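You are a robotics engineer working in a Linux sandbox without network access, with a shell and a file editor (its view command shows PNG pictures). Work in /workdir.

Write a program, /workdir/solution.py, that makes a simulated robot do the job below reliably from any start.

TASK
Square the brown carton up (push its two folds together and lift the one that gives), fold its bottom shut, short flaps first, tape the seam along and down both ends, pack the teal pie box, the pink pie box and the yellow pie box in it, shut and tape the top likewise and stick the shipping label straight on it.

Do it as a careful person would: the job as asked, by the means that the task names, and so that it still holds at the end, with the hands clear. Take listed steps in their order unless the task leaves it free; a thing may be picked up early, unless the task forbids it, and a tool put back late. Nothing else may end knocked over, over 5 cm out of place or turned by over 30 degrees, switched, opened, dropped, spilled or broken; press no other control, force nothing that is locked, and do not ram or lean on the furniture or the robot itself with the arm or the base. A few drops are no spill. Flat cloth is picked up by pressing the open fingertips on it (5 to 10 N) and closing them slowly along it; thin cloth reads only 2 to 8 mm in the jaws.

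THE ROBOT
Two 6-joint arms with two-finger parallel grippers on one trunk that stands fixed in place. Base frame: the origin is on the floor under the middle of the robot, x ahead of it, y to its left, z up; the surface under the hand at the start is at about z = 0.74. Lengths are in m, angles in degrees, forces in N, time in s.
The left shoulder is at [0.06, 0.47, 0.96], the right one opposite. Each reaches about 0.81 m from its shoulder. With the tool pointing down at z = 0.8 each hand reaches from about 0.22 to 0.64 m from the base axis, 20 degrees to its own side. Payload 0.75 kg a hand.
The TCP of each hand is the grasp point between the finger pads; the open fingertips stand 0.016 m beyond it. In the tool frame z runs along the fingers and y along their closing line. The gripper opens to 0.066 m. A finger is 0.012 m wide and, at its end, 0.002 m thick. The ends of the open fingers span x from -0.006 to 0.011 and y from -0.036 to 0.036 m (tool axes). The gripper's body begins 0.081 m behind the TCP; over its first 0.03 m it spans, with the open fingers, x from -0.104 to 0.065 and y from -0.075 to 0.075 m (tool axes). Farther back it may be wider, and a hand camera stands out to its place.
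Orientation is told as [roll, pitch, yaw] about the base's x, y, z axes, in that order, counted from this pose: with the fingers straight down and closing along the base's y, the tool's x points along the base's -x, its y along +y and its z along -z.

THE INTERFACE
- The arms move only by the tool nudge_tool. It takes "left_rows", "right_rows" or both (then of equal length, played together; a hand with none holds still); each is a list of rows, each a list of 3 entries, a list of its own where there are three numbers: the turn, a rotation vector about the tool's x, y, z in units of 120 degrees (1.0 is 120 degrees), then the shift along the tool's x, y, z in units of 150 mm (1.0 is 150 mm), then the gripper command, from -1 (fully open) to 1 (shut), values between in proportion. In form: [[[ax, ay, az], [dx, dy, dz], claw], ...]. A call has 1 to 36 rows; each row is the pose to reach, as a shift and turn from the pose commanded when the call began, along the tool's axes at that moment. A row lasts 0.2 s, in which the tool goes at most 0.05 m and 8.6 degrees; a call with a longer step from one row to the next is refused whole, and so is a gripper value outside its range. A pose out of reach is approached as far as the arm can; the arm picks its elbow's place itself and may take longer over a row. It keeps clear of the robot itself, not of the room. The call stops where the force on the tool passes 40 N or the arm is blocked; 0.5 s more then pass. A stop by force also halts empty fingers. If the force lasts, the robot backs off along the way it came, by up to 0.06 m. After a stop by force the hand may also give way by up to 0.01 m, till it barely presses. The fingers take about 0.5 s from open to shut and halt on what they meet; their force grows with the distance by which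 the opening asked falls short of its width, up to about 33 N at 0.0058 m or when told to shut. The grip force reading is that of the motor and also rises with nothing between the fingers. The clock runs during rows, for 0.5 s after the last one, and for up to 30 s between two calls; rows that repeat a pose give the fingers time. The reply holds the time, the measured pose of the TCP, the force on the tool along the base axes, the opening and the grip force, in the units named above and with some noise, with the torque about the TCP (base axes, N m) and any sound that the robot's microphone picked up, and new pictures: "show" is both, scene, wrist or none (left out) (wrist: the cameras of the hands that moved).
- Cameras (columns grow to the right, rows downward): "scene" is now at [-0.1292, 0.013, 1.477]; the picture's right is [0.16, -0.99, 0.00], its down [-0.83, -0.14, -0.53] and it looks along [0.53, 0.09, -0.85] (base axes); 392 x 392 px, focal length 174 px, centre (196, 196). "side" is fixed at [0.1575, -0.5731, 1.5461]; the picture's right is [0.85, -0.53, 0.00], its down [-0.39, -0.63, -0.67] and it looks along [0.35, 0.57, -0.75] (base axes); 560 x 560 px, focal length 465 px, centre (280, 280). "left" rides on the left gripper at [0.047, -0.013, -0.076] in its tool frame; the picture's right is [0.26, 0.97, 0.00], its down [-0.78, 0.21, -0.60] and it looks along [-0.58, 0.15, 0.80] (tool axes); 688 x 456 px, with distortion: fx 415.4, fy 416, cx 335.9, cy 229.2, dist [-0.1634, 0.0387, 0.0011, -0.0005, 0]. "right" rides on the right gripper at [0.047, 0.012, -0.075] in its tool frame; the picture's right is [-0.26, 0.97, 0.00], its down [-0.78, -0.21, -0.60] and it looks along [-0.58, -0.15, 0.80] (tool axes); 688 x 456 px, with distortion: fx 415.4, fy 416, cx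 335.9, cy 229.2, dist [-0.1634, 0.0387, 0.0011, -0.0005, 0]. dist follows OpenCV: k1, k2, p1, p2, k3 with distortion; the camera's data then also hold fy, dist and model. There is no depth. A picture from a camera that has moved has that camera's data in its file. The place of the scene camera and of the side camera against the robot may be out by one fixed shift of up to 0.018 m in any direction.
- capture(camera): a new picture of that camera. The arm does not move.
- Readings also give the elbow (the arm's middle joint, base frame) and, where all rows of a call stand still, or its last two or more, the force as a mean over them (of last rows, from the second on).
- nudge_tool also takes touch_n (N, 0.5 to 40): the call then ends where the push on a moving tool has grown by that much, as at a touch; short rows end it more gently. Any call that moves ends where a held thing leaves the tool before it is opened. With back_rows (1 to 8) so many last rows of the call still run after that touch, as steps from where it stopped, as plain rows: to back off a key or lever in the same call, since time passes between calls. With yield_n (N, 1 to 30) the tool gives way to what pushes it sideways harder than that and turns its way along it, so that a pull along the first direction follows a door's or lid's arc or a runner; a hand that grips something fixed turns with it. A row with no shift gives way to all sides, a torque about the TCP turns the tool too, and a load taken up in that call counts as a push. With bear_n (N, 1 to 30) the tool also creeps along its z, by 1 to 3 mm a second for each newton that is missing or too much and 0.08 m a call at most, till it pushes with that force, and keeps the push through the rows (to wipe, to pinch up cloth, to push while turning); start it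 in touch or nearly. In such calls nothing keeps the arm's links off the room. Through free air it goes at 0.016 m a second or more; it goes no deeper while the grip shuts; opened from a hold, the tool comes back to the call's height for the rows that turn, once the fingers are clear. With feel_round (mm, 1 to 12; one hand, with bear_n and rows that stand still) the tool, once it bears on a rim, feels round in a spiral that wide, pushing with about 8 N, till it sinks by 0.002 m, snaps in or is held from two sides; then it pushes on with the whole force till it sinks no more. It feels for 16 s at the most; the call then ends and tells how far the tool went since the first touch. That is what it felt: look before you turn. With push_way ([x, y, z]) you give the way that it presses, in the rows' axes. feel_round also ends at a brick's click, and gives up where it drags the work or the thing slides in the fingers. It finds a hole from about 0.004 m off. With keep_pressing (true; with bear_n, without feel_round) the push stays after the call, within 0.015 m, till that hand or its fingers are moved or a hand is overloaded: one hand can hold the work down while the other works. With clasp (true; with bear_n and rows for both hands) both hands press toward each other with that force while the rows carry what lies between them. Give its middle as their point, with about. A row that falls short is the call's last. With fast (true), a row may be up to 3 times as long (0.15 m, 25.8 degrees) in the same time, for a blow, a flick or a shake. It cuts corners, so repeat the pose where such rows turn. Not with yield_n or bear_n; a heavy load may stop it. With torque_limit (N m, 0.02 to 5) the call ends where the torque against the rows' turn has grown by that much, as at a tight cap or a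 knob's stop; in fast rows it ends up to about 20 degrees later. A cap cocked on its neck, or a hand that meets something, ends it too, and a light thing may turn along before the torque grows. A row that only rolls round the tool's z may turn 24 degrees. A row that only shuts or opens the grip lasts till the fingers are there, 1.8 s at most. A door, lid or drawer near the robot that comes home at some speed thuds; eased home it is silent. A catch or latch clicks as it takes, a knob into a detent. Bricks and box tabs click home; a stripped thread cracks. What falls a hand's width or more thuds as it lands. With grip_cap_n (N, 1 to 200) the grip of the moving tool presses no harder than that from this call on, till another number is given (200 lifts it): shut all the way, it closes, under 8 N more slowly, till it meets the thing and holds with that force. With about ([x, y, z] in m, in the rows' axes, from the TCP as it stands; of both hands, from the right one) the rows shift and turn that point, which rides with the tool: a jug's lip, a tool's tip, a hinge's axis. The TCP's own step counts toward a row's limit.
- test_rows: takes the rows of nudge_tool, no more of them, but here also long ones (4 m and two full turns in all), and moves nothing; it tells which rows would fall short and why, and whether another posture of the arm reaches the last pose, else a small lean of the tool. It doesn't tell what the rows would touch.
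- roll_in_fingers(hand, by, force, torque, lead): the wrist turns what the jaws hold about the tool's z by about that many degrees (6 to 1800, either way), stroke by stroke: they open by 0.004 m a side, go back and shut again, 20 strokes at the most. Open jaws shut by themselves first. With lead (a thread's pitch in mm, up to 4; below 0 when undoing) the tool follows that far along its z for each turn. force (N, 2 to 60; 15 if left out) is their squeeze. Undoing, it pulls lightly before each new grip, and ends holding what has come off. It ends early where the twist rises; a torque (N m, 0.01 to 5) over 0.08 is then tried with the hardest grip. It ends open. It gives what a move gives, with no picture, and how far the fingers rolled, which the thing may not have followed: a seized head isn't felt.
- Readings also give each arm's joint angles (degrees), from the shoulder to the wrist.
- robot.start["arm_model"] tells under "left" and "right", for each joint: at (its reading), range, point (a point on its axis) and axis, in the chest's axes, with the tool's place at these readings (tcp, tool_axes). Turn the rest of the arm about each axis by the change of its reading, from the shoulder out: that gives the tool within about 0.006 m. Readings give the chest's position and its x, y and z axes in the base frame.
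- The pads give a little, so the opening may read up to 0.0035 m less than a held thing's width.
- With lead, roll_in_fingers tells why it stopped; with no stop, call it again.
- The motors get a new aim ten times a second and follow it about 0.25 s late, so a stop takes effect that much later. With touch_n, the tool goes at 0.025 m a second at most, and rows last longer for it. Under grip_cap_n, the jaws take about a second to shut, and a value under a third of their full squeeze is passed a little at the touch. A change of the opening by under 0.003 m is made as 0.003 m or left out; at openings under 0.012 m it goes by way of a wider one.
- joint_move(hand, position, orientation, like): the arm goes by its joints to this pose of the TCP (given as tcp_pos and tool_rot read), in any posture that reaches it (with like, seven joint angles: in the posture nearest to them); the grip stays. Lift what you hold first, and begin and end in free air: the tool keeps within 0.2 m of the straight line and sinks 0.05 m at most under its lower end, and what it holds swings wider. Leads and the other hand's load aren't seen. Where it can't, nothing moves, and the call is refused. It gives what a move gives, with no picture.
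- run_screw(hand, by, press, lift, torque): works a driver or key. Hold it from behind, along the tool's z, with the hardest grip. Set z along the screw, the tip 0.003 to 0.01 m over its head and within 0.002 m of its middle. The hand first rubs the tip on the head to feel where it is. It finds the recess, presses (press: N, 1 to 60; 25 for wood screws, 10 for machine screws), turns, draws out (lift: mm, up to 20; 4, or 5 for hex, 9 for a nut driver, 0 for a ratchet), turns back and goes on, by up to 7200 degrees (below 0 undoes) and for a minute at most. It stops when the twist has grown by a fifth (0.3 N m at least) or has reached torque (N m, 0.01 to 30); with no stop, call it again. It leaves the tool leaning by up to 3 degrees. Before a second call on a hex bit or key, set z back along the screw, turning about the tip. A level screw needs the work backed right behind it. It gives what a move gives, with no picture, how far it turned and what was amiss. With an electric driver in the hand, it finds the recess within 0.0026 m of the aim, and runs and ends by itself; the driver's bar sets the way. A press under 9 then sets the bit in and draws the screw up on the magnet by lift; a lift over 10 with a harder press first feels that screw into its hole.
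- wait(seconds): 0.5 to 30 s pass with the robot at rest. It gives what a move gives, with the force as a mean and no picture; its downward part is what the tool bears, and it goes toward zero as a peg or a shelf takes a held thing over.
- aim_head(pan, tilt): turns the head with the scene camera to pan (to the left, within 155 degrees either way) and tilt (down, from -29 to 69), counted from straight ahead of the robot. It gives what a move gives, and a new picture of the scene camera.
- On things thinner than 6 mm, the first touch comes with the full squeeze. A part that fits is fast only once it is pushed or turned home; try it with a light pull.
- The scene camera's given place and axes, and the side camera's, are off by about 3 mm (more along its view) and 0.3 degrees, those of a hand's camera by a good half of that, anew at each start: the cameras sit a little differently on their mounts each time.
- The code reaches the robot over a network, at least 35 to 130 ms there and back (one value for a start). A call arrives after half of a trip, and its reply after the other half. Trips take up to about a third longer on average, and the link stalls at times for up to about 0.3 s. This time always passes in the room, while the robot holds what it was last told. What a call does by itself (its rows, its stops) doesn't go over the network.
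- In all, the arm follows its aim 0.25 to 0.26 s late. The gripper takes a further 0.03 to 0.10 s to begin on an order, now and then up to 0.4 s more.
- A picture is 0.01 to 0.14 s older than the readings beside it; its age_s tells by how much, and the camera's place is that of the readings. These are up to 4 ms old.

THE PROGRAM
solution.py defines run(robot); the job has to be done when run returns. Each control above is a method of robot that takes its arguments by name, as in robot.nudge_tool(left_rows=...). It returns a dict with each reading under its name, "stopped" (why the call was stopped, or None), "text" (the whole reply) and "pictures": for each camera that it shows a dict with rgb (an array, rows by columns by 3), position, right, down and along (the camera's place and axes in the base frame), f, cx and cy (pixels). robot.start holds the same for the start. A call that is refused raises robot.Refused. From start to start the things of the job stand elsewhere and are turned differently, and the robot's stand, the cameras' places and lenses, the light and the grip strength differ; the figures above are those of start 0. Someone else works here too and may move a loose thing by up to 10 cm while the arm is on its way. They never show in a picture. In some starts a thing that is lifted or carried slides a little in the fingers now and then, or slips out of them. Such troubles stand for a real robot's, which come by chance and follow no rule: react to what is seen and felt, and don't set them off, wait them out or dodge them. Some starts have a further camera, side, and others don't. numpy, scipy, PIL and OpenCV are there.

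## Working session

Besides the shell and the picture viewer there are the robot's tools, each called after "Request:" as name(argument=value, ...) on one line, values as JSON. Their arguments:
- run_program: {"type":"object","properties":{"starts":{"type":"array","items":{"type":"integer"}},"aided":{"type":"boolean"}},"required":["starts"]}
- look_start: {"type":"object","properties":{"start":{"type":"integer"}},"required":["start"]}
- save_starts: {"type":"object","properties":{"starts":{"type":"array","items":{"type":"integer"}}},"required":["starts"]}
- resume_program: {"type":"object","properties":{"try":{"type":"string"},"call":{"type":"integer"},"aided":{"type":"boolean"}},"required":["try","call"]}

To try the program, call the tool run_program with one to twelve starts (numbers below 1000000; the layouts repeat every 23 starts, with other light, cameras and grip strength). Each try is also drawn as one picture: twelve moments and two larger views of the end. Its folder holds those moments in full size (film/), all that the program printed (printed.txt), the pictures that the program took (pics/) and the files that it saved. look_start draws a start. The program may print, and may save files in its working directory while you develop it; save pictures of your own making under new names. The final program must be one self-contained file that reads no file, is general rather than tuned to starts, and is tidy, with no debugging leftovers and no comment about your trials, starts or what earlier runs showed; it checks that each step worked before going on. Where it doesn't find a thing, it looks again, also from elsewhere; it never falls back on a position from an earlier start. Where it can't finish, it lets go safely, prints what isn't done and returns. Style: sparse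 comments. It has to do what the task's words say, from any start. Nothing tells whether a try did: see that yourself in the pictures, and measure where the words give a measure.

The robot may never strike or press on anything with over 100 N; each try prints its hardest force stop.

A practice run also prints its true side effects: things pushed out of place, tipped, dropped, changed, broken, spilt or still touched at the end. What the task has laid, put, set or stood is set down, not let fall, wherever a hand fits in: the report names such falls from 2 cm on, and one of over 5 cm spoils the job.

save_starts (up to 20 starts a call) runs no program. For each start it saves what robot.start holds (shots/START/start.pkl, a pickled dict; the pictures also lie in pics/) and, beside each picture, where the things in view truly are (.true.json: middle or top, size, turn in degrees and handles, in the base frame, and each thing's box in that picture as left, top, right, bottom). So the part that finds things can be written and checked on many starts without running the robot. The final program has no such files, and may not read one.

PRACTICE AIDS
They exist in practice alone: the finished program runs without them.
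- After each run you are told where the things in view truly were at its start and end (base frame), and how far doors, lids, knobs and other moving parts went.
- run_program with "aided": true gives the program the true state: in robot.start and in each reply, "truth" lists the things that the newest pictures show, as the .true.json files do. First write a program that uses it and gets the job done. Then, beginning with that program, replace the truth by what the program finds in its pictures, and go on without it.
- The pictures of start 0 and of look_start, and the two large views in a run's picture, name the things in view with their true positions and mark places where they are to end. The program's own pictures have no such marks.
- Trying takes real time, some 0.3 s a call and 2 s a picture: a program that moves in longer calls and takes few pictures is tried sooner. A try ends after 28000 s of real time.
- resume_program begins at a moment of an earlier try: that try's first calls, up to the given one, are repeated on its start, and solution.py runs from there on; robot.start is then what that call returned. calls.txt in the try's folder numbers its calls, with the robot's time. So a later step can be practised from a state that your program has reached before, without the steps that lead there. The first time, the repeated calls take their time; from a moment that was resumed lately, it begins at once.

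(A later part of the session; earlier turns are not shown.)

```bash
mkdir -p /workdir/dev && cd /workdir && cat > dev/base.py <<'E'
import numpy as np, cv2, json, time, pickle
from scipy.spatial.transform import Rotation as Rot
np.set_printoptions(precision=4, suppress=True, linewidth=200)
R0 = np.diag([-1.0, 1.0, -1.0])
def rpy(r, p, y):
    return Rot.from_euler('xyz', [r, p, y], degrees=True).as_matrix() @ R0
def to_rpy(R):
    return Rot.from_matrix(R @ R0).as_euler('xyz', degrees=True)
def rv(R):
    return Rot.from_matrix(R).as_rotvec()
def ex(v):
    return Rot.from_rotvec(v).as_matrix()
def unit(v):
    v = np.asarray(v, float); return v / np.linalg.norm(v)
def axes(z, y):
    z = unit(z); y = np.asarray(y, float); y = unit(y - z * (y @ z))
    return np.column_stack([np.cross(y, z), y, z])
H = ('left', 'right')
class Bot:
    def __init__(s, robot):
        s.r = robot; s.last = robot.start
        s.cmd = {h: s.pose(h) for h in H}
        s.claw = {h: -1.0 for h in H}
    def pose(s, h):
        return np.array(s.last[h + '_tcp_pos']), rpy(*s.last[h + '_tool_rot'])
    def show(s, tag, hs=H):
        for h in hs:
            p, R = s.pose(h); cp, cR = s.cmd[h]
            print(tag, 't%.1f' % s.last['t'], h[0], 'p', p, 'rpy', to_rpy(R).round(1), 'dp', ((p - cp) * 1000).round(1), 'dR', np.degrees(rv(R @ cR.T)).round(1), 'F', s.last[h + '_wrist_force'], 'w', s.last[h + '_width'], 'g', s.last[h + '_grasp_force'], 'q', s.last[h + '_joint angles'], s.last['stopped'] or '')
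    def rows(s, h, path):
        cp, cR = s.cmd[h]
        return [[(np.degrees(rv(cR.T @ R)) / 120).tolist(), (cR.T @ (p - cp) / 0.15).tolist(), float(c)] for p, R, c in path]
    def play(s, paths, **kw):
        n = max(len(p) for p in paths.values())
        paths = {h: p + [p[-1]] * (n - len(p)) for h, p in paths.items()}
        for i in range(0, n, 36):
            s.last = s.r.nudge_tool(**{h + '_rows': s.rows(h, p[i:i + 36]) for h, p in paths.items()}, **kw)
            for h, p in paths.items():
                e = p[i:i + 36][-1]; s.cmd[h] = (e[0], e[1]); s.claw[h] = e[2]
            if s.last['stopped']:
                print('STOP', s.last['stopped']); return False
        return True
    def go(s, step=0.04, turn=8, hold=0, kw={}, **t):
        n = 1; T = {}
        for h, v in t.items():
            cp, cR = s.cmd[h]
            p = cp if v[0] is None else np.array(v[0], float); R = cR if len(v) < 2 or v[1] is None else v[1]
            c = s.claw[h] if len(v) < 3 else v[2]
            T[h] = (p, R, c)
            n = max(n, int(np.ceil(np.linalg.norm(p - cp) / step)), int(np.ceil(np.degrees(np.linalg.norm(rv(cR.T @ R))) / turn)))
        P = {}
        for h, (p, R, c) in T.items():
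            cp, cR = s.cmd[h]; w = rv(cR.T @ R)
            P[h] = [(cp + (p - cp) * k / n, cR @ ex(w * k / n), c) for k in range(1, n + 1)] + [(p, R, c)] * hold
        return s.play(P, **kw)
    def cap(s, cam):
        r = s.r.capture(camera=cam); s.rep = r
        return r['pictures'][cam]
def cam_pose(h, at, dirn, dist, up):
    c = np.array([0.047, -0.013 if h == 'left' else 0.012, -0.076]); sg = 1 if h == 'left' else -1
    al = unit([-0.58, 0.15 * sg, 0.80]); ri = unit([0.26 * sg, 0.97, 0]); ri = unit(ri - al * (ri @ al)); dn = np.cross(al, ri)
    a = unit(dirn); d = -np.array(up, float); d = unit(d - a * (d @ a)); r = np.cross(d, a)
    R = np.column_stack([r, d, a]) @ np.column_stack([ri, dn, al]).T
    return np.array(at) - a * dist - R @ c, R
E
cat > dev/e1.py <<'E'
def run(robot):
    b = Bot(robot); b.show('start')
    print([k for k in robot.start]); 
    b.go(right=([0.30, -0.40, 1.0], rpy(0, 0, 0)), left=([0.45, 0.25, 1.0], rpy(0, 0, 0))); b.show('a'); print(b.last['text'])
    b.cap('right'); print(b.rep['text']); print(b.rep.get('truth'))
    b.cap('left')
    b.go(right=([0.47, -0.47, 0.93], rpy(0, 20, 0))); b.show('b'); b.cap('right')
    b.go(right=([0.52, -0.45, 0.90], rpy(0, 30, 0))); b.show('c'); b.cap('right');  print(b.rep.get('truth'))
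    b.go(right=([0.52, -0.15, 1.0], rpy(0, -20, 0))); b.show('d'); b.cap('right')
    b.go(right=([0.58, -0.15, 0.95], rpy(0, -30, 0))); b.show('d'); b.cap('right')
    b.go(left=([0.55, 0.22, 0.92], rpy(0, 0, 0))); b.show('e'); b.cap('left')
    r = robot.aim_head(pan=-20, tilt=45); print(r['text']); print(r.get('truth'))
E
cat > mk.sh <<'E'
#!/bin/sh
cd /workdir; cat "$@" > solution.py; python3 -m py_compile solution.py
E
chmod +x mk.sh; ./mk.sh dev/base.py dev/e1.py
```

```text
(no output)
```

Request:
run_program(starts=[21], aided=true)

```text
start 21: the program ran to its end; ended at 11 s after 14 calls; force stops 0; side effects: none; picture: runs/004_start21/film.png
truly, at the start (base frame, m): brown carton middle [0.465, -0.065, 0.742], turned -90.0 degrees; pie box middle [0.43, 0.125, 0.762], turned 0.0 degrees; brown carton inside top [0.42, -0.065, 0.818], turned -90.0 degrees; pie box middle [0.43, 0.205, 0.762], turned 0.0 degrees; pie box middle [0.43, 0.285, 0.762], turned 0.0 degrees; shipping label middle [0.62, 0.16, 0.815], turned -90.0 degrees; brown carton left bottom flap middle [0.38, -0.035, 0.748], turned to 0.0 degrees (shut 90.0, open 0.0); brown carton front bottom flap middle [0.376, -0.065, 0.742], turned to 0.0 degrees (shut 90.0, open 0.0); brown carton left wall middle [0.465, -0.035, 0.748], turned to 2.0 degrees (shut 90.0, open 0.0); brown carton back bottom flap middle [0.376, -0.215, 0.751], turned to 0.0 degrees (shut 90.0, open 0.0); brown carton back wall middle [0.465, -0.215, 0.751], turned to 178.0 degrees (shut 90.0, open 0.0); brown carton left top flap middle [0.55, -0.035, 0.748], turned to 0.0 degrees (shut 90.0, open 0.0); brown carton front top flap middle [0.554, -0.065, 0.742], turned to 0.0 degrees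 (shut 90.0, open 0.0); order tray middle [0.43, 0.205, 0.745], turned -90.0 degrees; brown carton back top flap middle [0.554, -0.215, 0.751], turned to 0.0 degrees (shut 90.0, open 0.0); label feeder middle [0.646, 0.16, 0.777], turned -90.0 degrees
truly, at the end (base frame, m): brown carton middle [0.465, -0.065, 0.742], turned -90.0 degrees; pie box middle [0.43, 0.125, 0.762], turned 0.0 degrees; brown carton inside top [0.42, -0.065, 0.818], turned -90.0 degrees; pie box middle [0.43, 0.205, 0.762], turned 0.0 degrees; pie box middle [0.43, 0.285, 0.762], turned 0.0 degrees; shipping label middle [0.62, 0.16, 0.815], turned -90.0 degrees; label feeder middle [0.646, 0.16, 0.777], turned -90.0 degrees; order tray middle [0.43, 0.205, 0.745], turned -90.0 degrees; brown carton back top flap middle [0.554, -0.215, 0.751], turned to 0.0 degrees (shut 90.0, open 0.0); brown carton front top flap middle [0.554, -0.065, 0.742], turned to 0.0 degrees (shut 90.0, open 0.0); brown carton left top flap middle [0.55, -0.035, 0.748], turned to 0.0 degrees (shut 90.0, open 0.0); brown carton back wall middle [0.465, -0.215, 0.751], turned to 178.0 degrees (shut 90.0, open 0.0); brown carton left wall middle [0.465, -0.035, 0.748], turned to 2.0 degrees (shut 90.0, open 0.0); leaflet middle [0.844, -0.19, 0.873], turned -90.0 degrees; brown carton back bottom flap middle [0.376, -0.215, 0.751], turned to 0.0 degrees (shut 90.0, open 0.0); brown carton front bottom flap middle [0.376, -0.065, 0.742], turned to 0.0 degrees (shut 90.0, open 0.0)
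truly, parts that move: brown carton left bottom flap turns from 90 (shut) to 0 (open) degrees: 0 at the start, 0 to 0 on the way, 0 at the end; brown carton front bottom flap turns from 90 (shut) to 0 (open) degrees: 0 at the start, 0 to 0 on the way, 0 at the end; brown carton left wall turns from 90 (shut) to 0 (open) degrees: 2 at the start, 2 to 2 on the way, 2 at the end; brown carton back bottom flap turns from 90 (shut) to 0 (open) degrees: 0 at the start, 0 to 0 on the way, 0 at the end; brown carton back wall turns from 90 (shut) to 0 (open) degrees: 178 at the start, 178 to 178 on the way, 178 at the end; brown carton left top flap turns from 90 (shut) to 0 (open) degrees: 0 at the start, 0 to 0 on the way, 0 at the end; brown carton front top flap turns from 90 (shut) to 0 (open) degrees: 0 at the start, 0 to 0 on the way, 0 at the end; brown carton back top flap turns from 90 (shut) to 0 (open) degrees: 0 at the start, 0 to 0 on the way, 0 at the end
0.036], 'yaw': 0.0, 'tilt': 0, 'foot_top_z': [0.744, 0.78]}, {'name': 'brown carton inside', 'top': [0.42, -0.065, 0.818], 'size': [0.198, 0.138], 'yaw': -90.0}, {'name': 'pie box', 'centre': [0.43, 0.205, 0.762], 'size': [0.118, 0.048, 0.036], 'yaw': 0.0, 'tilt': 0, 'foot_top_z': [0.744, 0.78]}, {'name': 'pie box', 'centre': [0.43, 0.285, 0.762], 'size': [0.118, 0.048, 0.036], 'yaw': 0.0, 'tilt': 0, 'foot_top_z': [0.744, 0.78]}, {'name': 'shipping label', 'centre': [0.62, 0.16, 0.815], 'size': [0.076, 0.114, 0.0], 'yaw': -90.0, 'tilt': 0, 'foot_top_z': [0.814, 0.816]}, {'name': 'label feeder', 'centre': [0.646, 0.16, 0.777], 'size': [0.12, 0.118, 0.075], 'yaw': -90.0, 'tilt': 0, 'foot_top_z': [0.74, 0.815]}, {'name': 'order tray', 'centre': [0.43, 0.205, 0.745], 'size': [0.24, 0.2, 0.011], 'yaw': -90.0, 'tilt':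 0, 'foot_top_z': [0.74, 0.751]}, {'name': 'brown carton back top flap', 'centre': [0.554, -0.215, 0.751], 'handles': [[0.584, -0.215, 0.751]], 'moves': 'turns', 'axis': [0.0, 1.0, 0.0], 'pivot': [0.516, -0.215, 0.751], 'now': 0.0, 'shut_open': [90.0, 0.0]}, {'name': 'brown carton front top flap', 'centre': [0.554, -0.065, 0.742], 'handles': [[0.584, -0.065, 0.742]], 'moves': 'turns', 'axis': [0.0, -1.0, 0.0], 'pivot': [0.516, -0.065, 0.742], 'now': 0.0, 'shut_open': [90.0, 0.0]}, {'name': 'brown carton left top flap', 'centre': [0.55, -0.035, 0.748], 'handles': [[0.58, -0.035, 0.748]], 'moves': 'turns', 'axis': [0.0, 1.0, -0.03], 'pivot': [0.512, -0.035, 0.748], 'now': 0.0, 'shut_open': [90.0, 0.0]}, {'name': 'brown carton back wall', 'centre': [0.465, -0.215, 0.751], 'moves': 'turns', 'axis': [-1.0, 0.0, 0.0], 'pivot': [0.465, -0.32, 0.749], 'now': 178.0, 'shut_open': [90.0, 0.0]}, {'name': 'brown carton left wall', 'centre': [0.465, -0.035, 0.748], 'moves': 'turns', 'axis': [-1.0, 0.0, 0.0], 'pivot': [0.465, -0.11, 0.749], 'now': 2.0, 'shut_open': [90.0, 0.0]}, {'name': 'leaflet', 'centre': [0.844, -0.19, 0.873], 'size': [0.42, 0.193, 0.265], 'yaw': -90.0, 'tilt': 0, 'foot_top_z': [0.74, 1.005]}, {'name': 'brown carton back bottom flap', 'centre': [0.376, -0.215, 0.751], 'handles': [[0.346, -0.249, 0.751]], 'moves': 'turns', 'axis': [0.0, -1.0, 0.0], 'pivot': [0.414, -0.215, 0.751], 'now': 0.0, 'shut_open': [90.0, 0.0]}, {'name': 'brown carton front bottom flap', 'centre': [0.376, -0.065, 0.742], 'handles': [[0.346, -0.031, 0.742]], 'moves': 'turns', 'axis': [0.0, 1.0, 0.0], 'pivot': [0.414, -0.065, 0.742], 'now': 0.0, 'shut_open': [90.0, 0.0]}]
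```

```bash
cd /workdir/runs/004_start21; ls . pics film; cut -c1-330 printed.txt; cat calls.txt | cut -c1-200
```

```text
.:
calls.txt
film
film.png
pics
printed.txt
solution.py

film:
00_0s.png
01_0s.png
02_5s.png
03_5s.png
04_5s.png
05_5s.png
06_11s.png
07_11s.png
08_11s.png
09_11s.png
10_11s.png
11_11s.png

pics:
000_left.json
000_left.png
000_right.json
000_right.png
000_scene.json
000_scene.png
000_side.json
000_side.png
002_right.json
002_right.png
003_left.json
003_left.png
005_right.json
005_right.png
008_right.json
008_right.png
010_right.json
010_right.png
012_right.json
012_right.png
014_left.json
014_left.png
015_scene.json
015_scene.png
start t0.0 l p [0.3125 0.1642 1.0547] rpy [ 0.7  0.7 -0.3] dp [0. 0. 0.] dR [0. 0. 0.] F [0.2, 1.0, -0.2] w 0.0661 g 0.0 q [50.4, 7.8, 0.0, 81.1, 0.1, 92.0, 50.1] 
start t0.0 r p [ 0.3437 -0.0743  0.9839] rpy [-0.9  0.6  0.3] dp [0. 0. 0.] dR [0. 0. 0.] F [0.1, -0.6, -0.1] w 0.0661 g 0.0 q [54.4, 27.4, 0.0, 65.5, 0.0, 88.2, 54.0] 
['stopped', 'text', 't', 'left_tcp_pos', 'left_tool_rot', 'left_wrist_force', 'left_torque', 'left_width', 'left_grasp_force', 'left_joint angles', 'left_elbow', 'right_tcp_pos', 'right_tool_rot', 'right_wrist_force', 'right_torque', 'right_width', 'right_grasp_force', 'right_joint angles', 'right_elbow', 'chest position', 'ches
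a t2.4 l p [0.4468 0.2518 1.0002] rpy [0.  0.3 0.3] dp [-3.2  1.8  0.2] dR [-0.   0.3  0.3] F [-8.8, 4.2, -2.3] w 0.0661 g 0.1 q [29.4, 17.4, 0.0, 78.1, 0.2, 84.9, 29.6] 
a t2.4 r p [ 0.3001 -0.3995  0.9991] rpy [ 0.5 -0.  -0.1] dp [ 0.1  0.5 -0.9] dR [ 0.5 -0.  -0.1] F [5.9, 1.3, 1.6] w 0.0661 g 0.1 q [16.0, -19.3, 0.0, 121.6, 0.5, 77.6, 15.9] 
t: 2.4
left_tcp_pos: [0.4468, 0.2518, 1.0002]
left_tool_rot: [0.0, 0.3, 0.3]
left_wrist_force: [-8.8, 4.2, -2.3]
left_torque: [0.08, 0.21, 0.0]
left_width: 0.0661
left_grasp_force: 0.1
left_joint angles: [29.4, 17.4, 0.0, 78.1, 0.2, 84.9, 29.6]
left_elbow: [0.188, 0.3983, 1.2281]
right_tcp_pos: [0.3001, -0.3995, 0.9991]
right_tool_rot: [0.5, 0.0, -0.1]
right_wrist_force: [5.9, 1.3, 1.6]
right_torque: [0.0, -0.17, -0.01]
right_width: 0.0661
right_grasp_force: 0.1
right_joint angles: [16.0, -19.3, 0.0, 121.6, 0.5, 77.6, 15.9]
right_elbow: [0.019, -0.4819, 1.2628]
left joints allow a turn about the tool's z of: [200.0, -140.0]
right joints allow a turn about the tool's z of: [160.0, -190.0]
chest position: [-0.0, 0.0, 0.9599]
chest axes: [[1.0, 0.0, 0.0], [0.0, 1.0, 0.0], [0.0, 0.0, 1.0]]
head pan, tilt: [4.1, 46.6]
taken
[{'name': 'brown carton', 'centre': [0.465, -0.065, 0.742], 'size': [0.21, 0.101, 0.004], 'yaw': -90.0, 'tilt': 0, 'foot_top_z': [0.74, 0.743]}, {'name': 'pie box', 'centre': [0.43, 0.125, 0.762], 'size': [0.118, 0.048, 0.036], 'yaw': 0.0, 'tilt': 0, 'foot_top_z': [0.744, 0.78]}, {'name': 'brown carton inside', 'top': [0.42, -0.
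b t4.0 l p [0.4473 0.2516 0.9999] rpy [-0.   0.2  0.3] dp [-2.7  1.6 -0.1] dR [-0.   0.2  0.3] F [-7.2, 4.1, -1.6] w 0.0661 g 0.1 q [29.4, 17.4, 0.0, 78.1, 0.2, 84.7, 29.6] 
b t4.0 r p [ 0.4648 -0.469   0.9278] rpy [ 1.1 20.1  0.3] dp [-5.2  1.  -2.2] dR [ 1.   0.1 -0.1] F [-9.3, -0.2, -0.8] w 0.0661 g 0.2 q [-0.3, 26.4, 0.0, 80.5, 0.9, 93.3, -0.6] 
c t5.0 l p [0.4473 0.2516 0.9999] rpy [-0.   0.2  0.3] dp [-2.7  1.6 -0.1] dR [-0.   0.2  0.3] F [-6.6, 4.1, -1.7] w 0.0661 g 0.1 q [29.3, 17.4, 0.0, 78.1, 0.2, 84.7, 29.6] 
c t5.0 r p [ 0.5171 -0.4479  0.8998] rpy [ 0.9 30.   0.5] dp [-2.9  2.1 -0.2] dR [0.8 0.  0. ] F [-13.6, -1.8, -1.2] w 0.0661 g 0.1 q [2.0, 47.4, 0.0, 51.5, 1.8, 111.1, 1.9] 
[{'name': 'brown carton', 'centre': [0.465, -0.065, 0.742], 'size': [0.21, 0.101, 0.004], 'yaw': -90.0, 'tilt': 0, 'foot_top_z': [0.74, 0.743]}, {'name': 'pie box', 'centre': [0.43, 0.125, 0.762], 'size': [0.118, 0.048, 0.036], 'yaw': 0.0, 'tilt': 0, 'foot_top_z': [0.744, 0.78]}, {'name': 'brown carton inside', 'top': [0.42, -0.
d t7.3 l p [0.4473 0.2516 0.9999] rpy [-0.   0.2  0.3] dp [-2.7  1.6 -0.1] dR [-0.   0.2  0.3] F [-6.2, 4.7, -1.6] w 0.0661 g 0.0 q [29.3, 17.4, 0.0, 78.1, 0.2, 84.7, 29.6] 
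d t7.3 r p [ 0.5172 -0.1508  0.9942] rpy [  0.1 -18.9   0.5] dp [-2.8 -0.8 -5.8] dR [0.1 1.1 0.5] F [-6.9, -4.6, -1.5] w 0.0661 g 0.0 q [39.0, 31.0, 0.0, 59.6, -11.9, 74.7, 40.1] 
d t8.3 l p [0.4473 0.2516 0.9999] rpy [-0.   0.2  0.3] dp [-2.7  1.6 -0.1] dR [-0.   0.2  0.3] F [-7.8, 3.4, -1.2] w 0.0661 g 0.0 q [29.3, 17.4, 0.0, 78.1, 0.2, 84.7, 29.6] 
d t8.3 r p [ 0.5785 -0.1497  0.956 ] rpy [  0.9 -29.7  -0.5] dp [-1.5  0.3  6. ] dR [ 0.8  0.3 -0.1] F [1.4, -0.6, 1.9] w 0.0661 g 0.1 q [37.2, 37.1, 0.0, 59.4, -19.5, 60.2, 43.6] 
e t9.7 l p [0.5473 0.2196 0.9182] rpy [-0.2  0.2  0.1] dp [-2.7 -0.4 -1.8] dR [-0.2  0.2  0.1] F [-11.7, 6.6, -2.3] w 0.0661 g 0.1 q [27.1, 43.2, 0.0, 50.6, 0.3, 86.4, 27.1] 
e t9.7 r p [ 0.5794 -0.1494  0.9561] rpy [  1.  -29.9  -0.4] dp [-0.6  0.6  6.1] dR [0.9 0.1 0.1] F [1.7, 1.5, 3.6] w 0.0661 g 0.0 q [37.1, 37.1, 0.0, 59.4, -19.5, 59.9, 43.6] 
t: 11.1
left_tcp_pos: [0.5482, 0.2192, 0.9186]
left_tool_rot: [-0.3, 0.1, 0.1]
left_wrist_force: [-13.0, 6.3, -2.4]
left_torque: [-0.05, -0.23, 0.02]
left_width: 0.0661
left_grasp_force: 0.0
left_joint angles: [27.1, 43.4, 0.0, 50.2, 0.3, 86.4, 27.1]
left_elbow: [0.2822, 0.3569, 1.137]
right_tcp_pos: [0.5794, -0.1494, 0.9561]
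right_tool_rot: [1.0, -29.9, -0.4]
right_wrist_force: [1.4, 1.5, 3.5]
right_torque: [-0.05, 0.17, -0.08]
right_width: 0.0661
right_grasp_force: 0.0
right_joint angles: [37.1, 37.1, 0.0, 59.4, -19.5, 59.9, 43.6]
right_elbow: [0.2419, -0.3323, 1.1628]
chest position: [-0.0, 0.0, 0.9599]
chest axes: [[1.0, 0.0, 0.0], [0.0, 1.0, 0.0], [0.0, 0.0, 1.0]]
head pan, tilt: [-20.1, 45.1]
[{'name': 'brown carton', 'centre': [0.465, -0.065, 0.742], 'size': [0.21, 0.101, 0.004], 'yaw': -90.0, 'tilt': 0, 'foot_top_z': [0.74, 0.743]}, {'name': 'pie box', 'centre': [0.43, 0.125, 0.762], 'size': [0.118, 0.048, 0.036], 'yaw': 0.0, 'tilt': 0, 'foot_top_z': [0.744, 0.78]}, {'name': 'brown carton inside', 'top': [0.42, -0.
1 2.4 s nudge_tool
2 2.4 s capture
3 2.5 s capture
4 4.0 s nudge_tool
5 4.1 s capture
6 5.0 s nudge_tool
7 5.1 s capture
8 7.3 s nudge_tool
9 7.3 s capture
10 8.3 s nudge_tool
11 8.3 s capture
12 9.7 s nudge_tool
13 9.8 s capture
14 11.1 s aim_head
```

View /workdir/runs/004_start21/film.png

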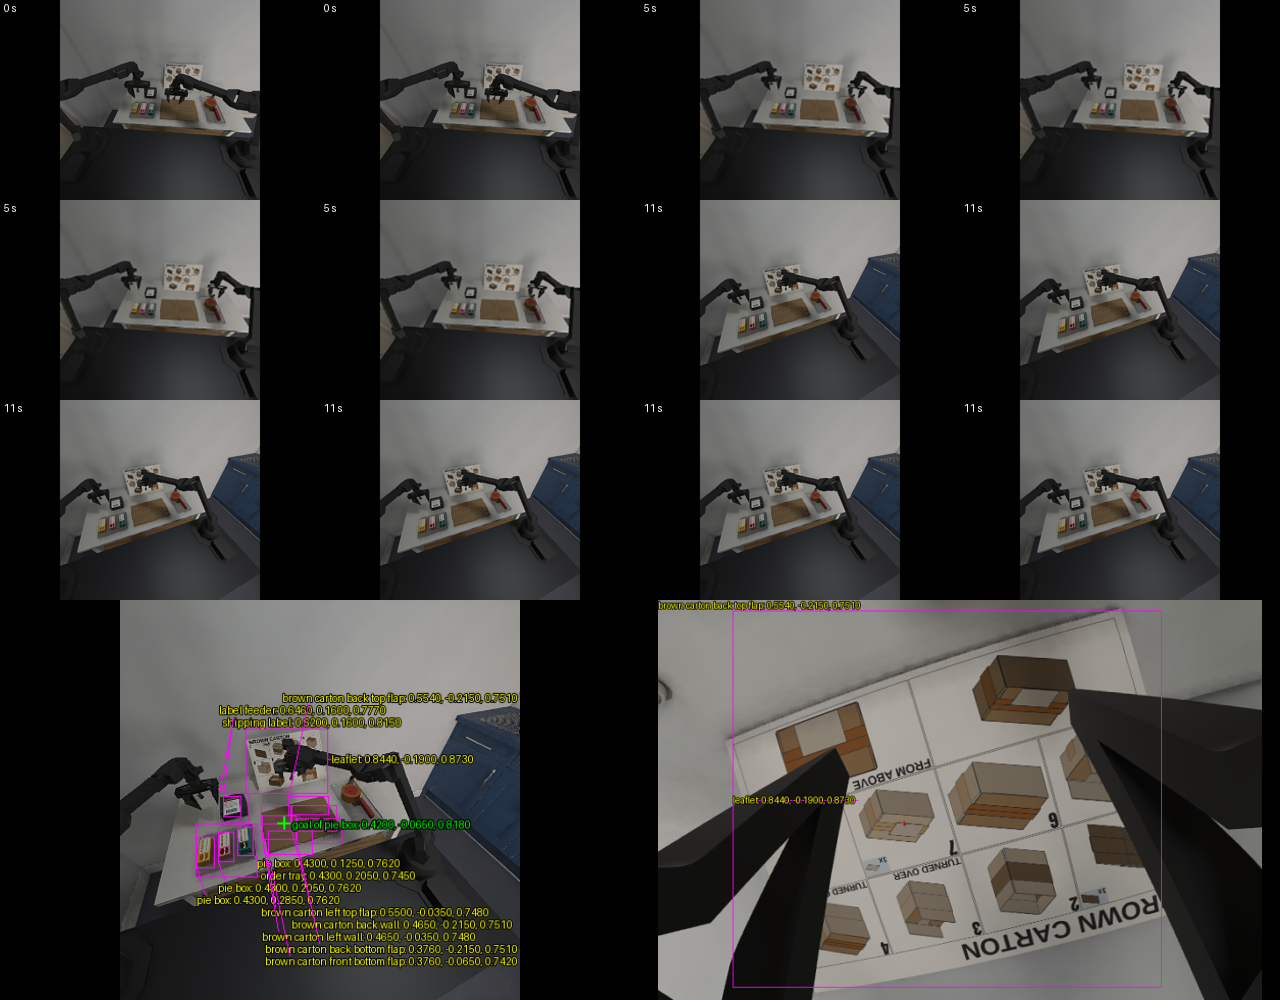

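```bash
cd /workdir; cat > dev/mont.py <<'E'
import sys,glob,os
from PIL import Image, ImageDraw
# mont.py out cols width files...   (wrist pictures are turned upright)
out,cols,w=sys.argv[1],int(sys.argv[2]),int(sys.argv[3]); fs=sys.argv[4:]
ims=[]
for f in fs:
    im=Image.open(f).convert('RGB')
    if f.endswith(('left.png','right.png')) and os.environ.get('ROT','1')=='1': im=im.rotate(180)
    im=im.resize((w,int(im.height*w/im.width)),Image.LANCZOS); ImageDraw.Draw(im).text((3,3),os.path.basename(f),fill=(255,255,0)); ims.append(im)
rows=[ims[i:i+cols] for i in range(0,len(ims),cols)]
hs=[max(i.height for i in r) for r in rows]
W=Image.new('RGB',(w*cols,sum(hs))); y=0
for r,h in zip(rows,hs):
    for k,i in enumerate(r): W.paste(i,(k*w,y))
    y+=h
W.save(out)
E
P=runs/004_start21/pics; python3 dev/mont.py /tmp/m.png 2 688 $P/002_right.png $P/005_right.png $P/008_right.png $P/010_right.png $P/003_left.png $P/014_left.png; python3 dev/mont.py /tmp/m2.png 1 1376 $P/012_right.png
```

```text
(no output)
```

View /tmp/m.png

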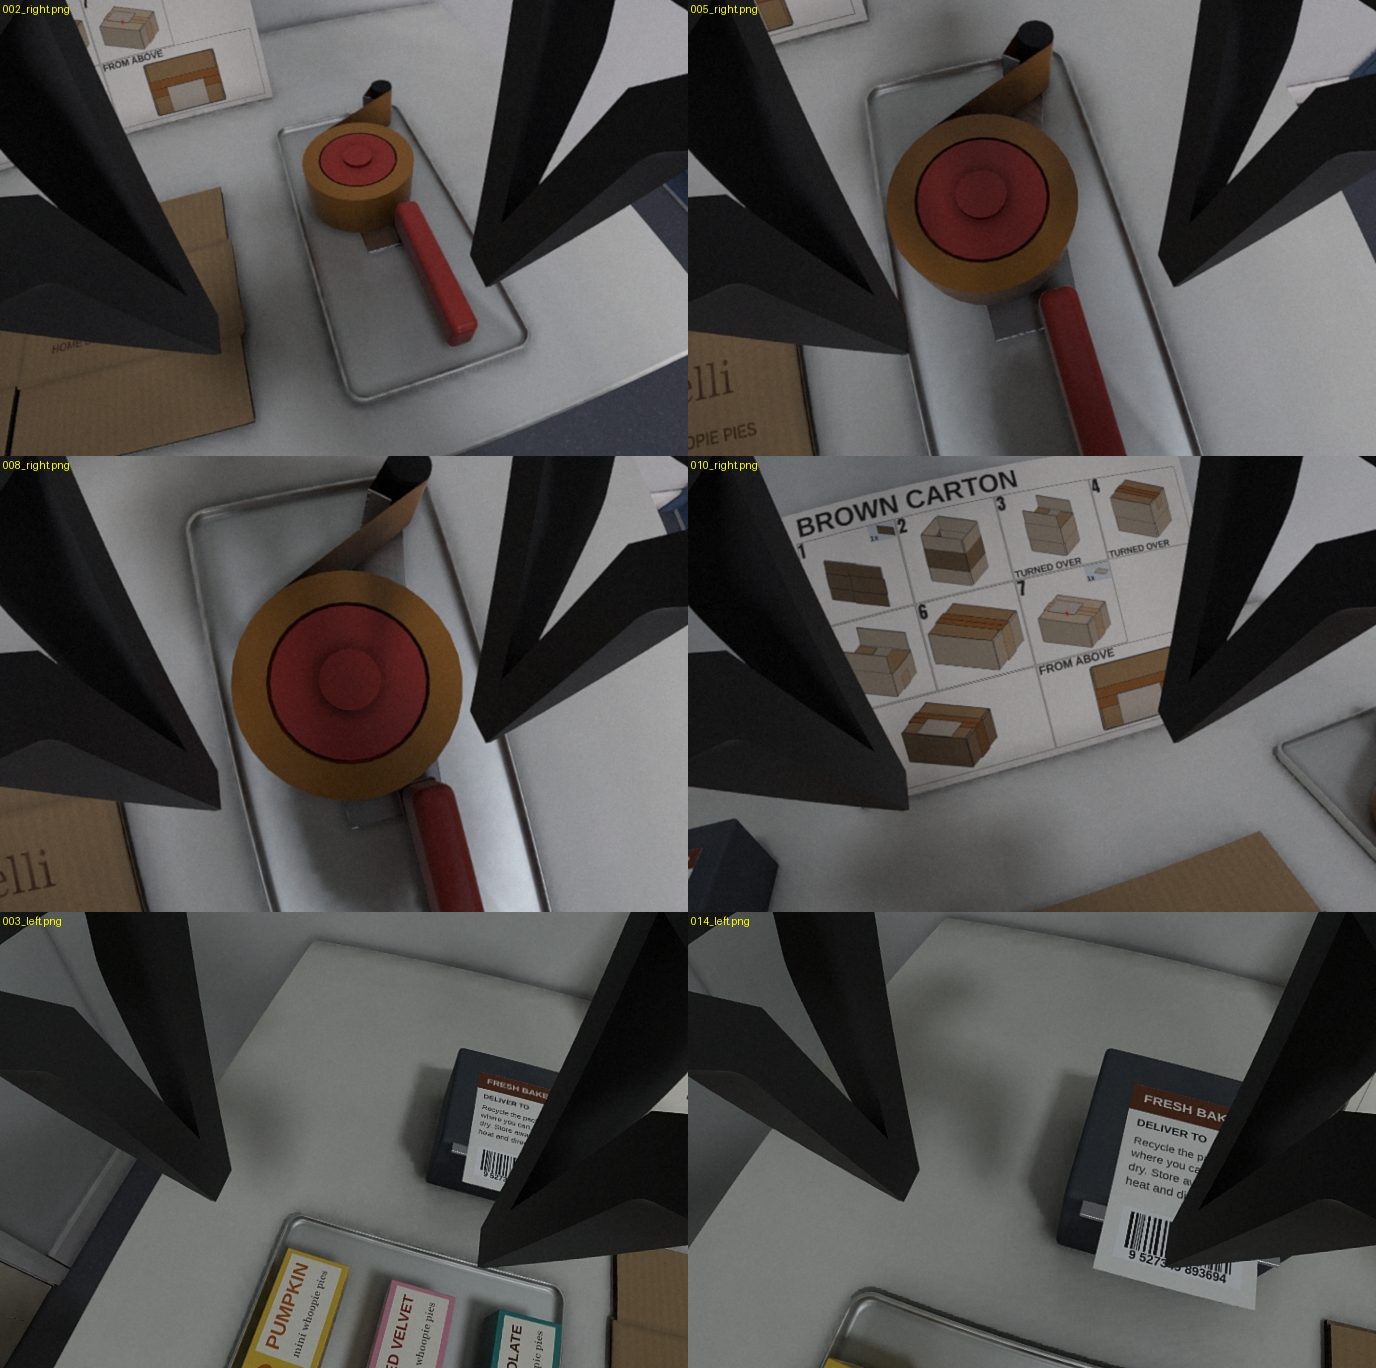

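View /tmp/m2.png

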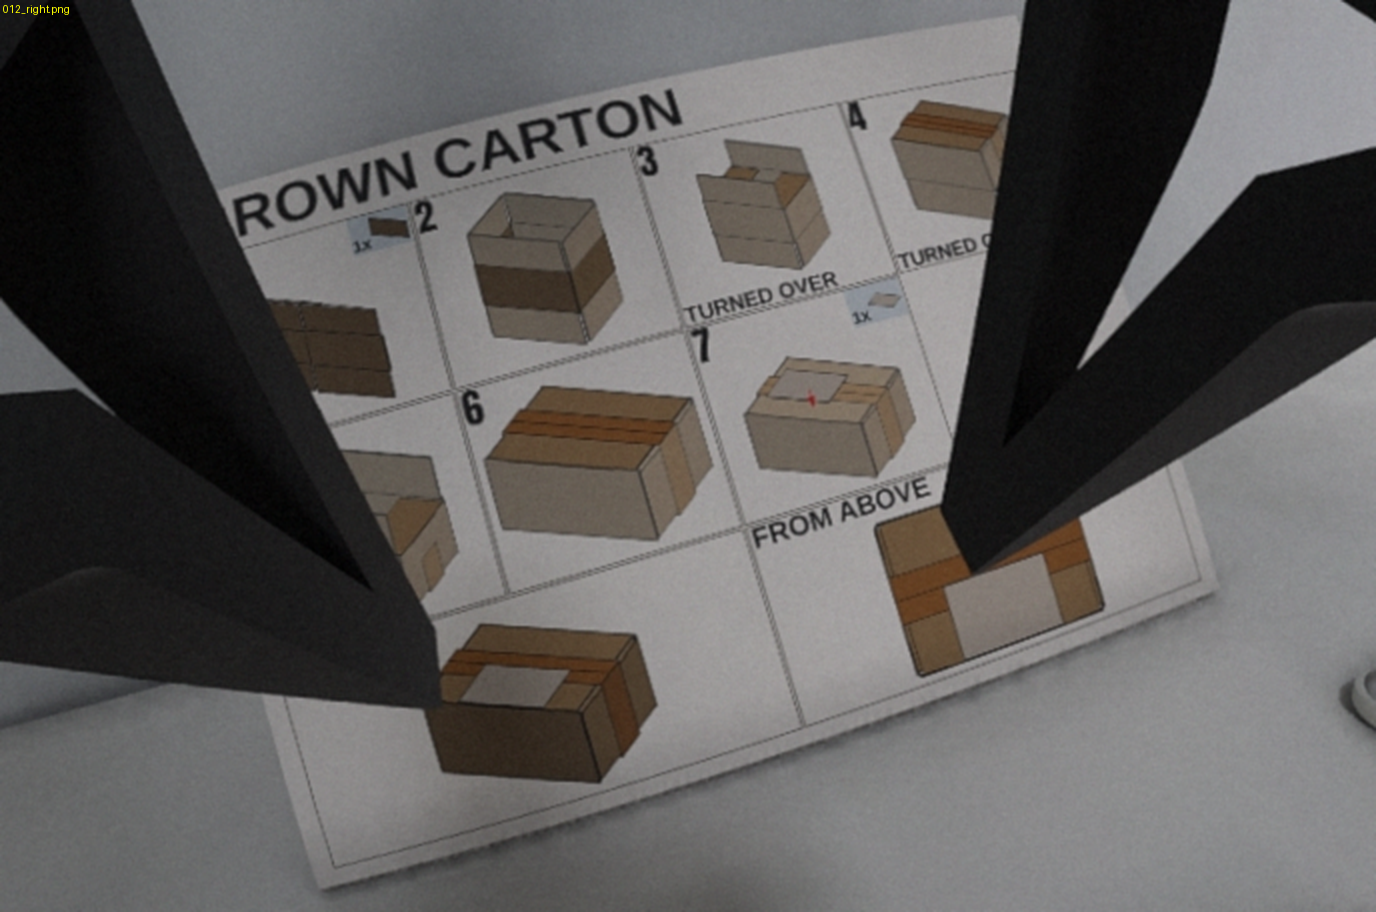

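```bash
cd /workdir; cat > dev/kin.py <<'E'
class Arm:
    def __init__(s, m, chest=(0, 0, 0.96)):
        k = [0, 1, 3, 4, 5, 6]
        s.at = np.radians(np.array(m['at'])[k]); s.rng = np.radians(np.array(m['range'])[k])
        s.pt = np.array(m['point'])[k] + chest; s.ax = np.array([unit(m['axis'][i]) for i in k])
        s.tcp = np.array(m['tcp']) + chest
        u, _, vt = np.linalg.svd(np.array(m['tool_axes']).T); s.R = u @ vt
    def fk(s, q, full=False):
        R = np.eye(3); t = np.zeros(3); P = []; A = []
        for i in range(6):
            P.append(R @ s.pt[i] + t); A.append(R @ s.ax[i])
            E = rodr(s.ax[i], q[i] - s.at[i])
            t = t + R @ (s.pt[i] - E @ s.pt[i]); R = R @ E
        p = R @ s.tcp + t
        return (p, R @ s.R, np.array(P), np.array(A)) if full else (p, R @ s.R)
    def ik(s, p, R, q0, n=60):
        q = np.array(q0, float)
        for _ in range(n):
            pp, RR, P, A = s.fk(q, True)
            e = np.r_[p - pp, 0.2 * rv(R @ RR.T)]
            if np.linalg.norm(e) < 1e-4: break
            J = np.vstack([np.cross(A, pp - P).T, 0.2 * A.T])
            d = J.T @ np.linalg.solve(J @ J.T + 1e-5 * np.eye(6), e)
            q = np.clip(q + d * min(1, 0.3 / np.abs(d).max()), s.rng[:, 0], s.rng[:, 1])
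        return q, np.linalg.norm(e)
def rodr(a, t):
    K = np.array([[0, -a[2], a[1]], [a[2], 0, -a[0]], [-a[1], a[0], 0]])
    return np.eye(3) + np.sin(t) * K + (1 - np.cos(t)) * K @ K
def q6(q): return np.radians(np.array(q)[[0, 1, 3, 4, 5, 6]])
E
cat > dev/plan1.py <<'E'
exec(open('dev/base.py').read()); exec(open('dev/kin.py').read())
d=pickle.load(open('shots/21/start.pkl','rb'))
rng=np.random.default_rng(0); out={}
for h in H:
    a=Arm(d['arm_model'][h]); q0=q6(d[h+'_joint angles']); print(a.fk(q0)[0], d[h+'_tcp_pos'])
    print('zero', a.fk(np.zeros(6),True))
    L=[]
    while len(L)<14:
        az=np.radians(rng.uniform(-100,20) if h=='left' else rng.uniform(-30,110)); el=np.radians(rng.uniform(35,88))
        dirn=[np.cos(az)*np.cos(el),np.sin(az)*np.cos(el),-np.sin(el)]
        u=az+np.radians(rng.uniform(-70,70))+(np.pi if rng.random()<0.3 else 0)
        p,R=cam_pose(h,[0.465,-0.12,0.75],dirn,rng.uniform(0.3,0.45),-np.array([np.cos(u),np.sin(u),0.0]))
        q,e=a.ik(p,R,q0)
        if e<1e-3 and p[2]>0.88 and p[0]<0.62 and abs(q[3])<1.7 and abs(q[4])>0.3 and q[2]>0.3 and abs(q[5])<2.8: L.append((q,p,R))
    L.sort(key=lambda x:x[0][5])
    for q,p,R in L: print(np.degrees(q).round(),p,to_rpy(R).round())
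    out[h]=[(p.round(4).tolist(),to_rpy(R).round(2).tolist()) for q,p,R in L]
open('dev/e2.py','w').write('POSES=%r\n'%out+'''
def run(robot):
    b = Bot(robot); log=[]
    park={'left':([0.35,0.40,1.05],rpy(0,0,0)),'right':([0.35,-0.45,1.05],rpy(0,0,0))}
    b.go(**park)
    for h in H:
        for p,r in POSES[h]:
            b.go(hold=2,**{h:(p,rpy(*r))}); b.show('v',[h]); pic=b.cap(h)
            log.append((h,{k:v for k,v in b.last.items() if k not in('pictures','text')},pic,b.cmd[h]))
        b.go(**park)
    print(set(t['name'] for t in b.rep['truth']))
    pickle.dump((robot.start['arm_model'],robot.start['truth'],log),open('cal.pkl','wb'))
''')
E
python3 dev/plan1.py; ./mk.sh dev/base.py dev/e2.py
```

```text
[0.3125 0.1642 1.0552] [0.3125, 0.1642, 1.0547]
zero (array([0.1196, 0.4699, 1.7598]), array([[ 1.    ,  0.0008, -0.0007],
       [-0.0008,  1.    , -0.0001],
       [ 0.0007,  0.0001,  1.    ]]), array([[0.06  , 0.47  , 0.9119],
       [0.06  , 0.47  , 0.96  ],
       [0.1196, 0.47  , 1.26  ],
       [0.1196, 0.47  , 1.46  ],
       [0.1196, 0.4699, 1.56  ],
       [0.1196, 0.4699, 1.6647]]), array([[ 0.    ,  0.    , -1.    ],
       [-0.    ,  1.    ,  0.    ],
       [-0.    ,  1.    , -0.    ],
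       [-0.0001,  0.    , -1.    ],
       [-0.    ,  1.    ,  0.0001],
       [-0.0001,  0.0001, -1.    ]]))
[  48.   33.   70.  -13.   42. -112.] [0.4938 0.0253 0.9528] [  29.   24. -161.]
[ 73.  45.  47. -54.  76. -89.] [ 0.3812 -0.0587  1.0003] [  11.   54. -165.]
[ 78.  34.  64. -58.  79. -68.] [ 0.3343 -0.0206  1.0244] [  27.   52. -142.]
[ 93.  38.  90. -83.  86. -32.] [ 0.2363 -0.0026  0.9467] [  69.   68. -111.]
[ 70.  30.  81. -46.  63. -29.] [0.3578 0.0246 0.9304] [  37.   21. -111.]
[41. 31. 70. 36. 77.  2.] [0.374  0.0469 0.9645] [-35.   2. -31.]
[51. 28. 81. 31. 54. 20.] [ 0.3343 -0.0068  0.9304] [-32.  -2. -16.]
[43. 44. 49. 37. 83. 25.] [ 0.3898 -0.0075  0.9588] [-35.  12. -19.]
[60. 41. 48.  7. 85. 27.] [ 0.3191 -0.0321  0.9579] [-10.  -2. -33.]
[63. 29. 89. 22. 20. 66.] [ 0.3119 -0.0723  0.909 ] [-44.   3.  20.]
[40. 13. 92. 66. 34. 88.] [0.4285 0.0327 1.0709] [-24.  61.  78.]
[ 49.  43.  42.  23.  53. 135.] [ 0.4576 -0.0833  1.0208] [-13.  44.  87.]
[ 86.  45.  51. -36.  57. 138.] [ 0.2007 -0.168   0.9493] [-42.  -8.  42.]
[ 85.  53.  35. -39.  63. 152.] [ 0.2287 -0.1889  0.9748] [-48.   3.  57.]
[ 0.3434 -0.0742  0.984 ] [0.3437, -0.0743, 0.9839]
zero (array([ 0.1194, -0.47  ,  1.7598]), array([[ 1.    , -0.0007, -0.0008],
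       [ 0.0007,  1.    , -0.0001],
       [ 0.0008,  0.0001,  1.    ]]), array([[ 0.06  , -0.47  ,  0.912 ],
       [ 0.06  , -0.47  ,  0.96  ],
       [ 0.1195, -0.47  ,  1.26  ],
       [ 0.1195, -0.47  ,  1.46  ],
       [ 0.1194, -0.4699,  1.56  ],
       [ 0.1194, -0.47  ,  1.6648]]), array([[ 0.    ,  0.    ,  1.    ],
       [ 0.0001,  1.    ,  0.    ],
       [ 0.0001,  1.    ,  0.    ],
       [-0.0001,  0.    ,  1.    ],
       [ 0.    ,  1.    ,  0.    ],
       [ 0.    , -0.0001,  1.    ]]))
[ 53.  23.  60. -31. 107. -64.] [ 0.399  -0.1839  1.0771] [ -7.  31. 108.]
[ 39.   4. 118. -27.  39. -62.] [ 0.4151 -0.2574  0.9201] [-25.  12. 116.]
[ 35.  21.  85.  -4.  79. -49.] [ 0.4231 -0.2323  0.9394] [ 1.  6. 85.]
[ 50. -25. 133. -34.  57. -42.] [ 0.3091 -0.3211  1.0025] [-32.  13. 103.]
[ 69.   9. 106. -42.  80. -18.] [ 0.3072 -0.1955  0.9725] [-33.  28.  91.]
[25. 20. 84. 24. 90. -8.] [ 0.3944 -0.2262  0.9742] [26. 10. 32.]
[ 52. -18. 148. -60.  35.  -6.] [ 0.311  -0.3118  0.9194] [-41.   7. 101.]
[ 3. 27. 95. 61. 92.  9.] [ 0.4377 -0.2766  0.9614] [59. 41. -0.]
[31. 16. 98. 33. 65. 24.] [ 0.3776 -0.1609  0.9368] [27. 14. -3.]
[17.  3. 98. 51. 75. 50.] [ 0.3946 -0.2085  1.0658] [ 36.  37. -33.]
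[ 31.  35.  42.  34. 112.  53.] [ 0.4168 -0.1403  1.0744] [17. 29. -7.]
[ 50.   6. 117.  16.  22.  83.] [ 0.3376 -0.1022  0.9326] [ 36.  10. -43.]
[-10.  13. 115.  83.  62.  91.] [ 0.507  -0.369   0.9784] [ -55.   51. -180.]
[ 77.  -3. 152.  53. -57. 118.] [ 0.2649 -0.1691  0.9637] [ 71.  51. -71.]
```

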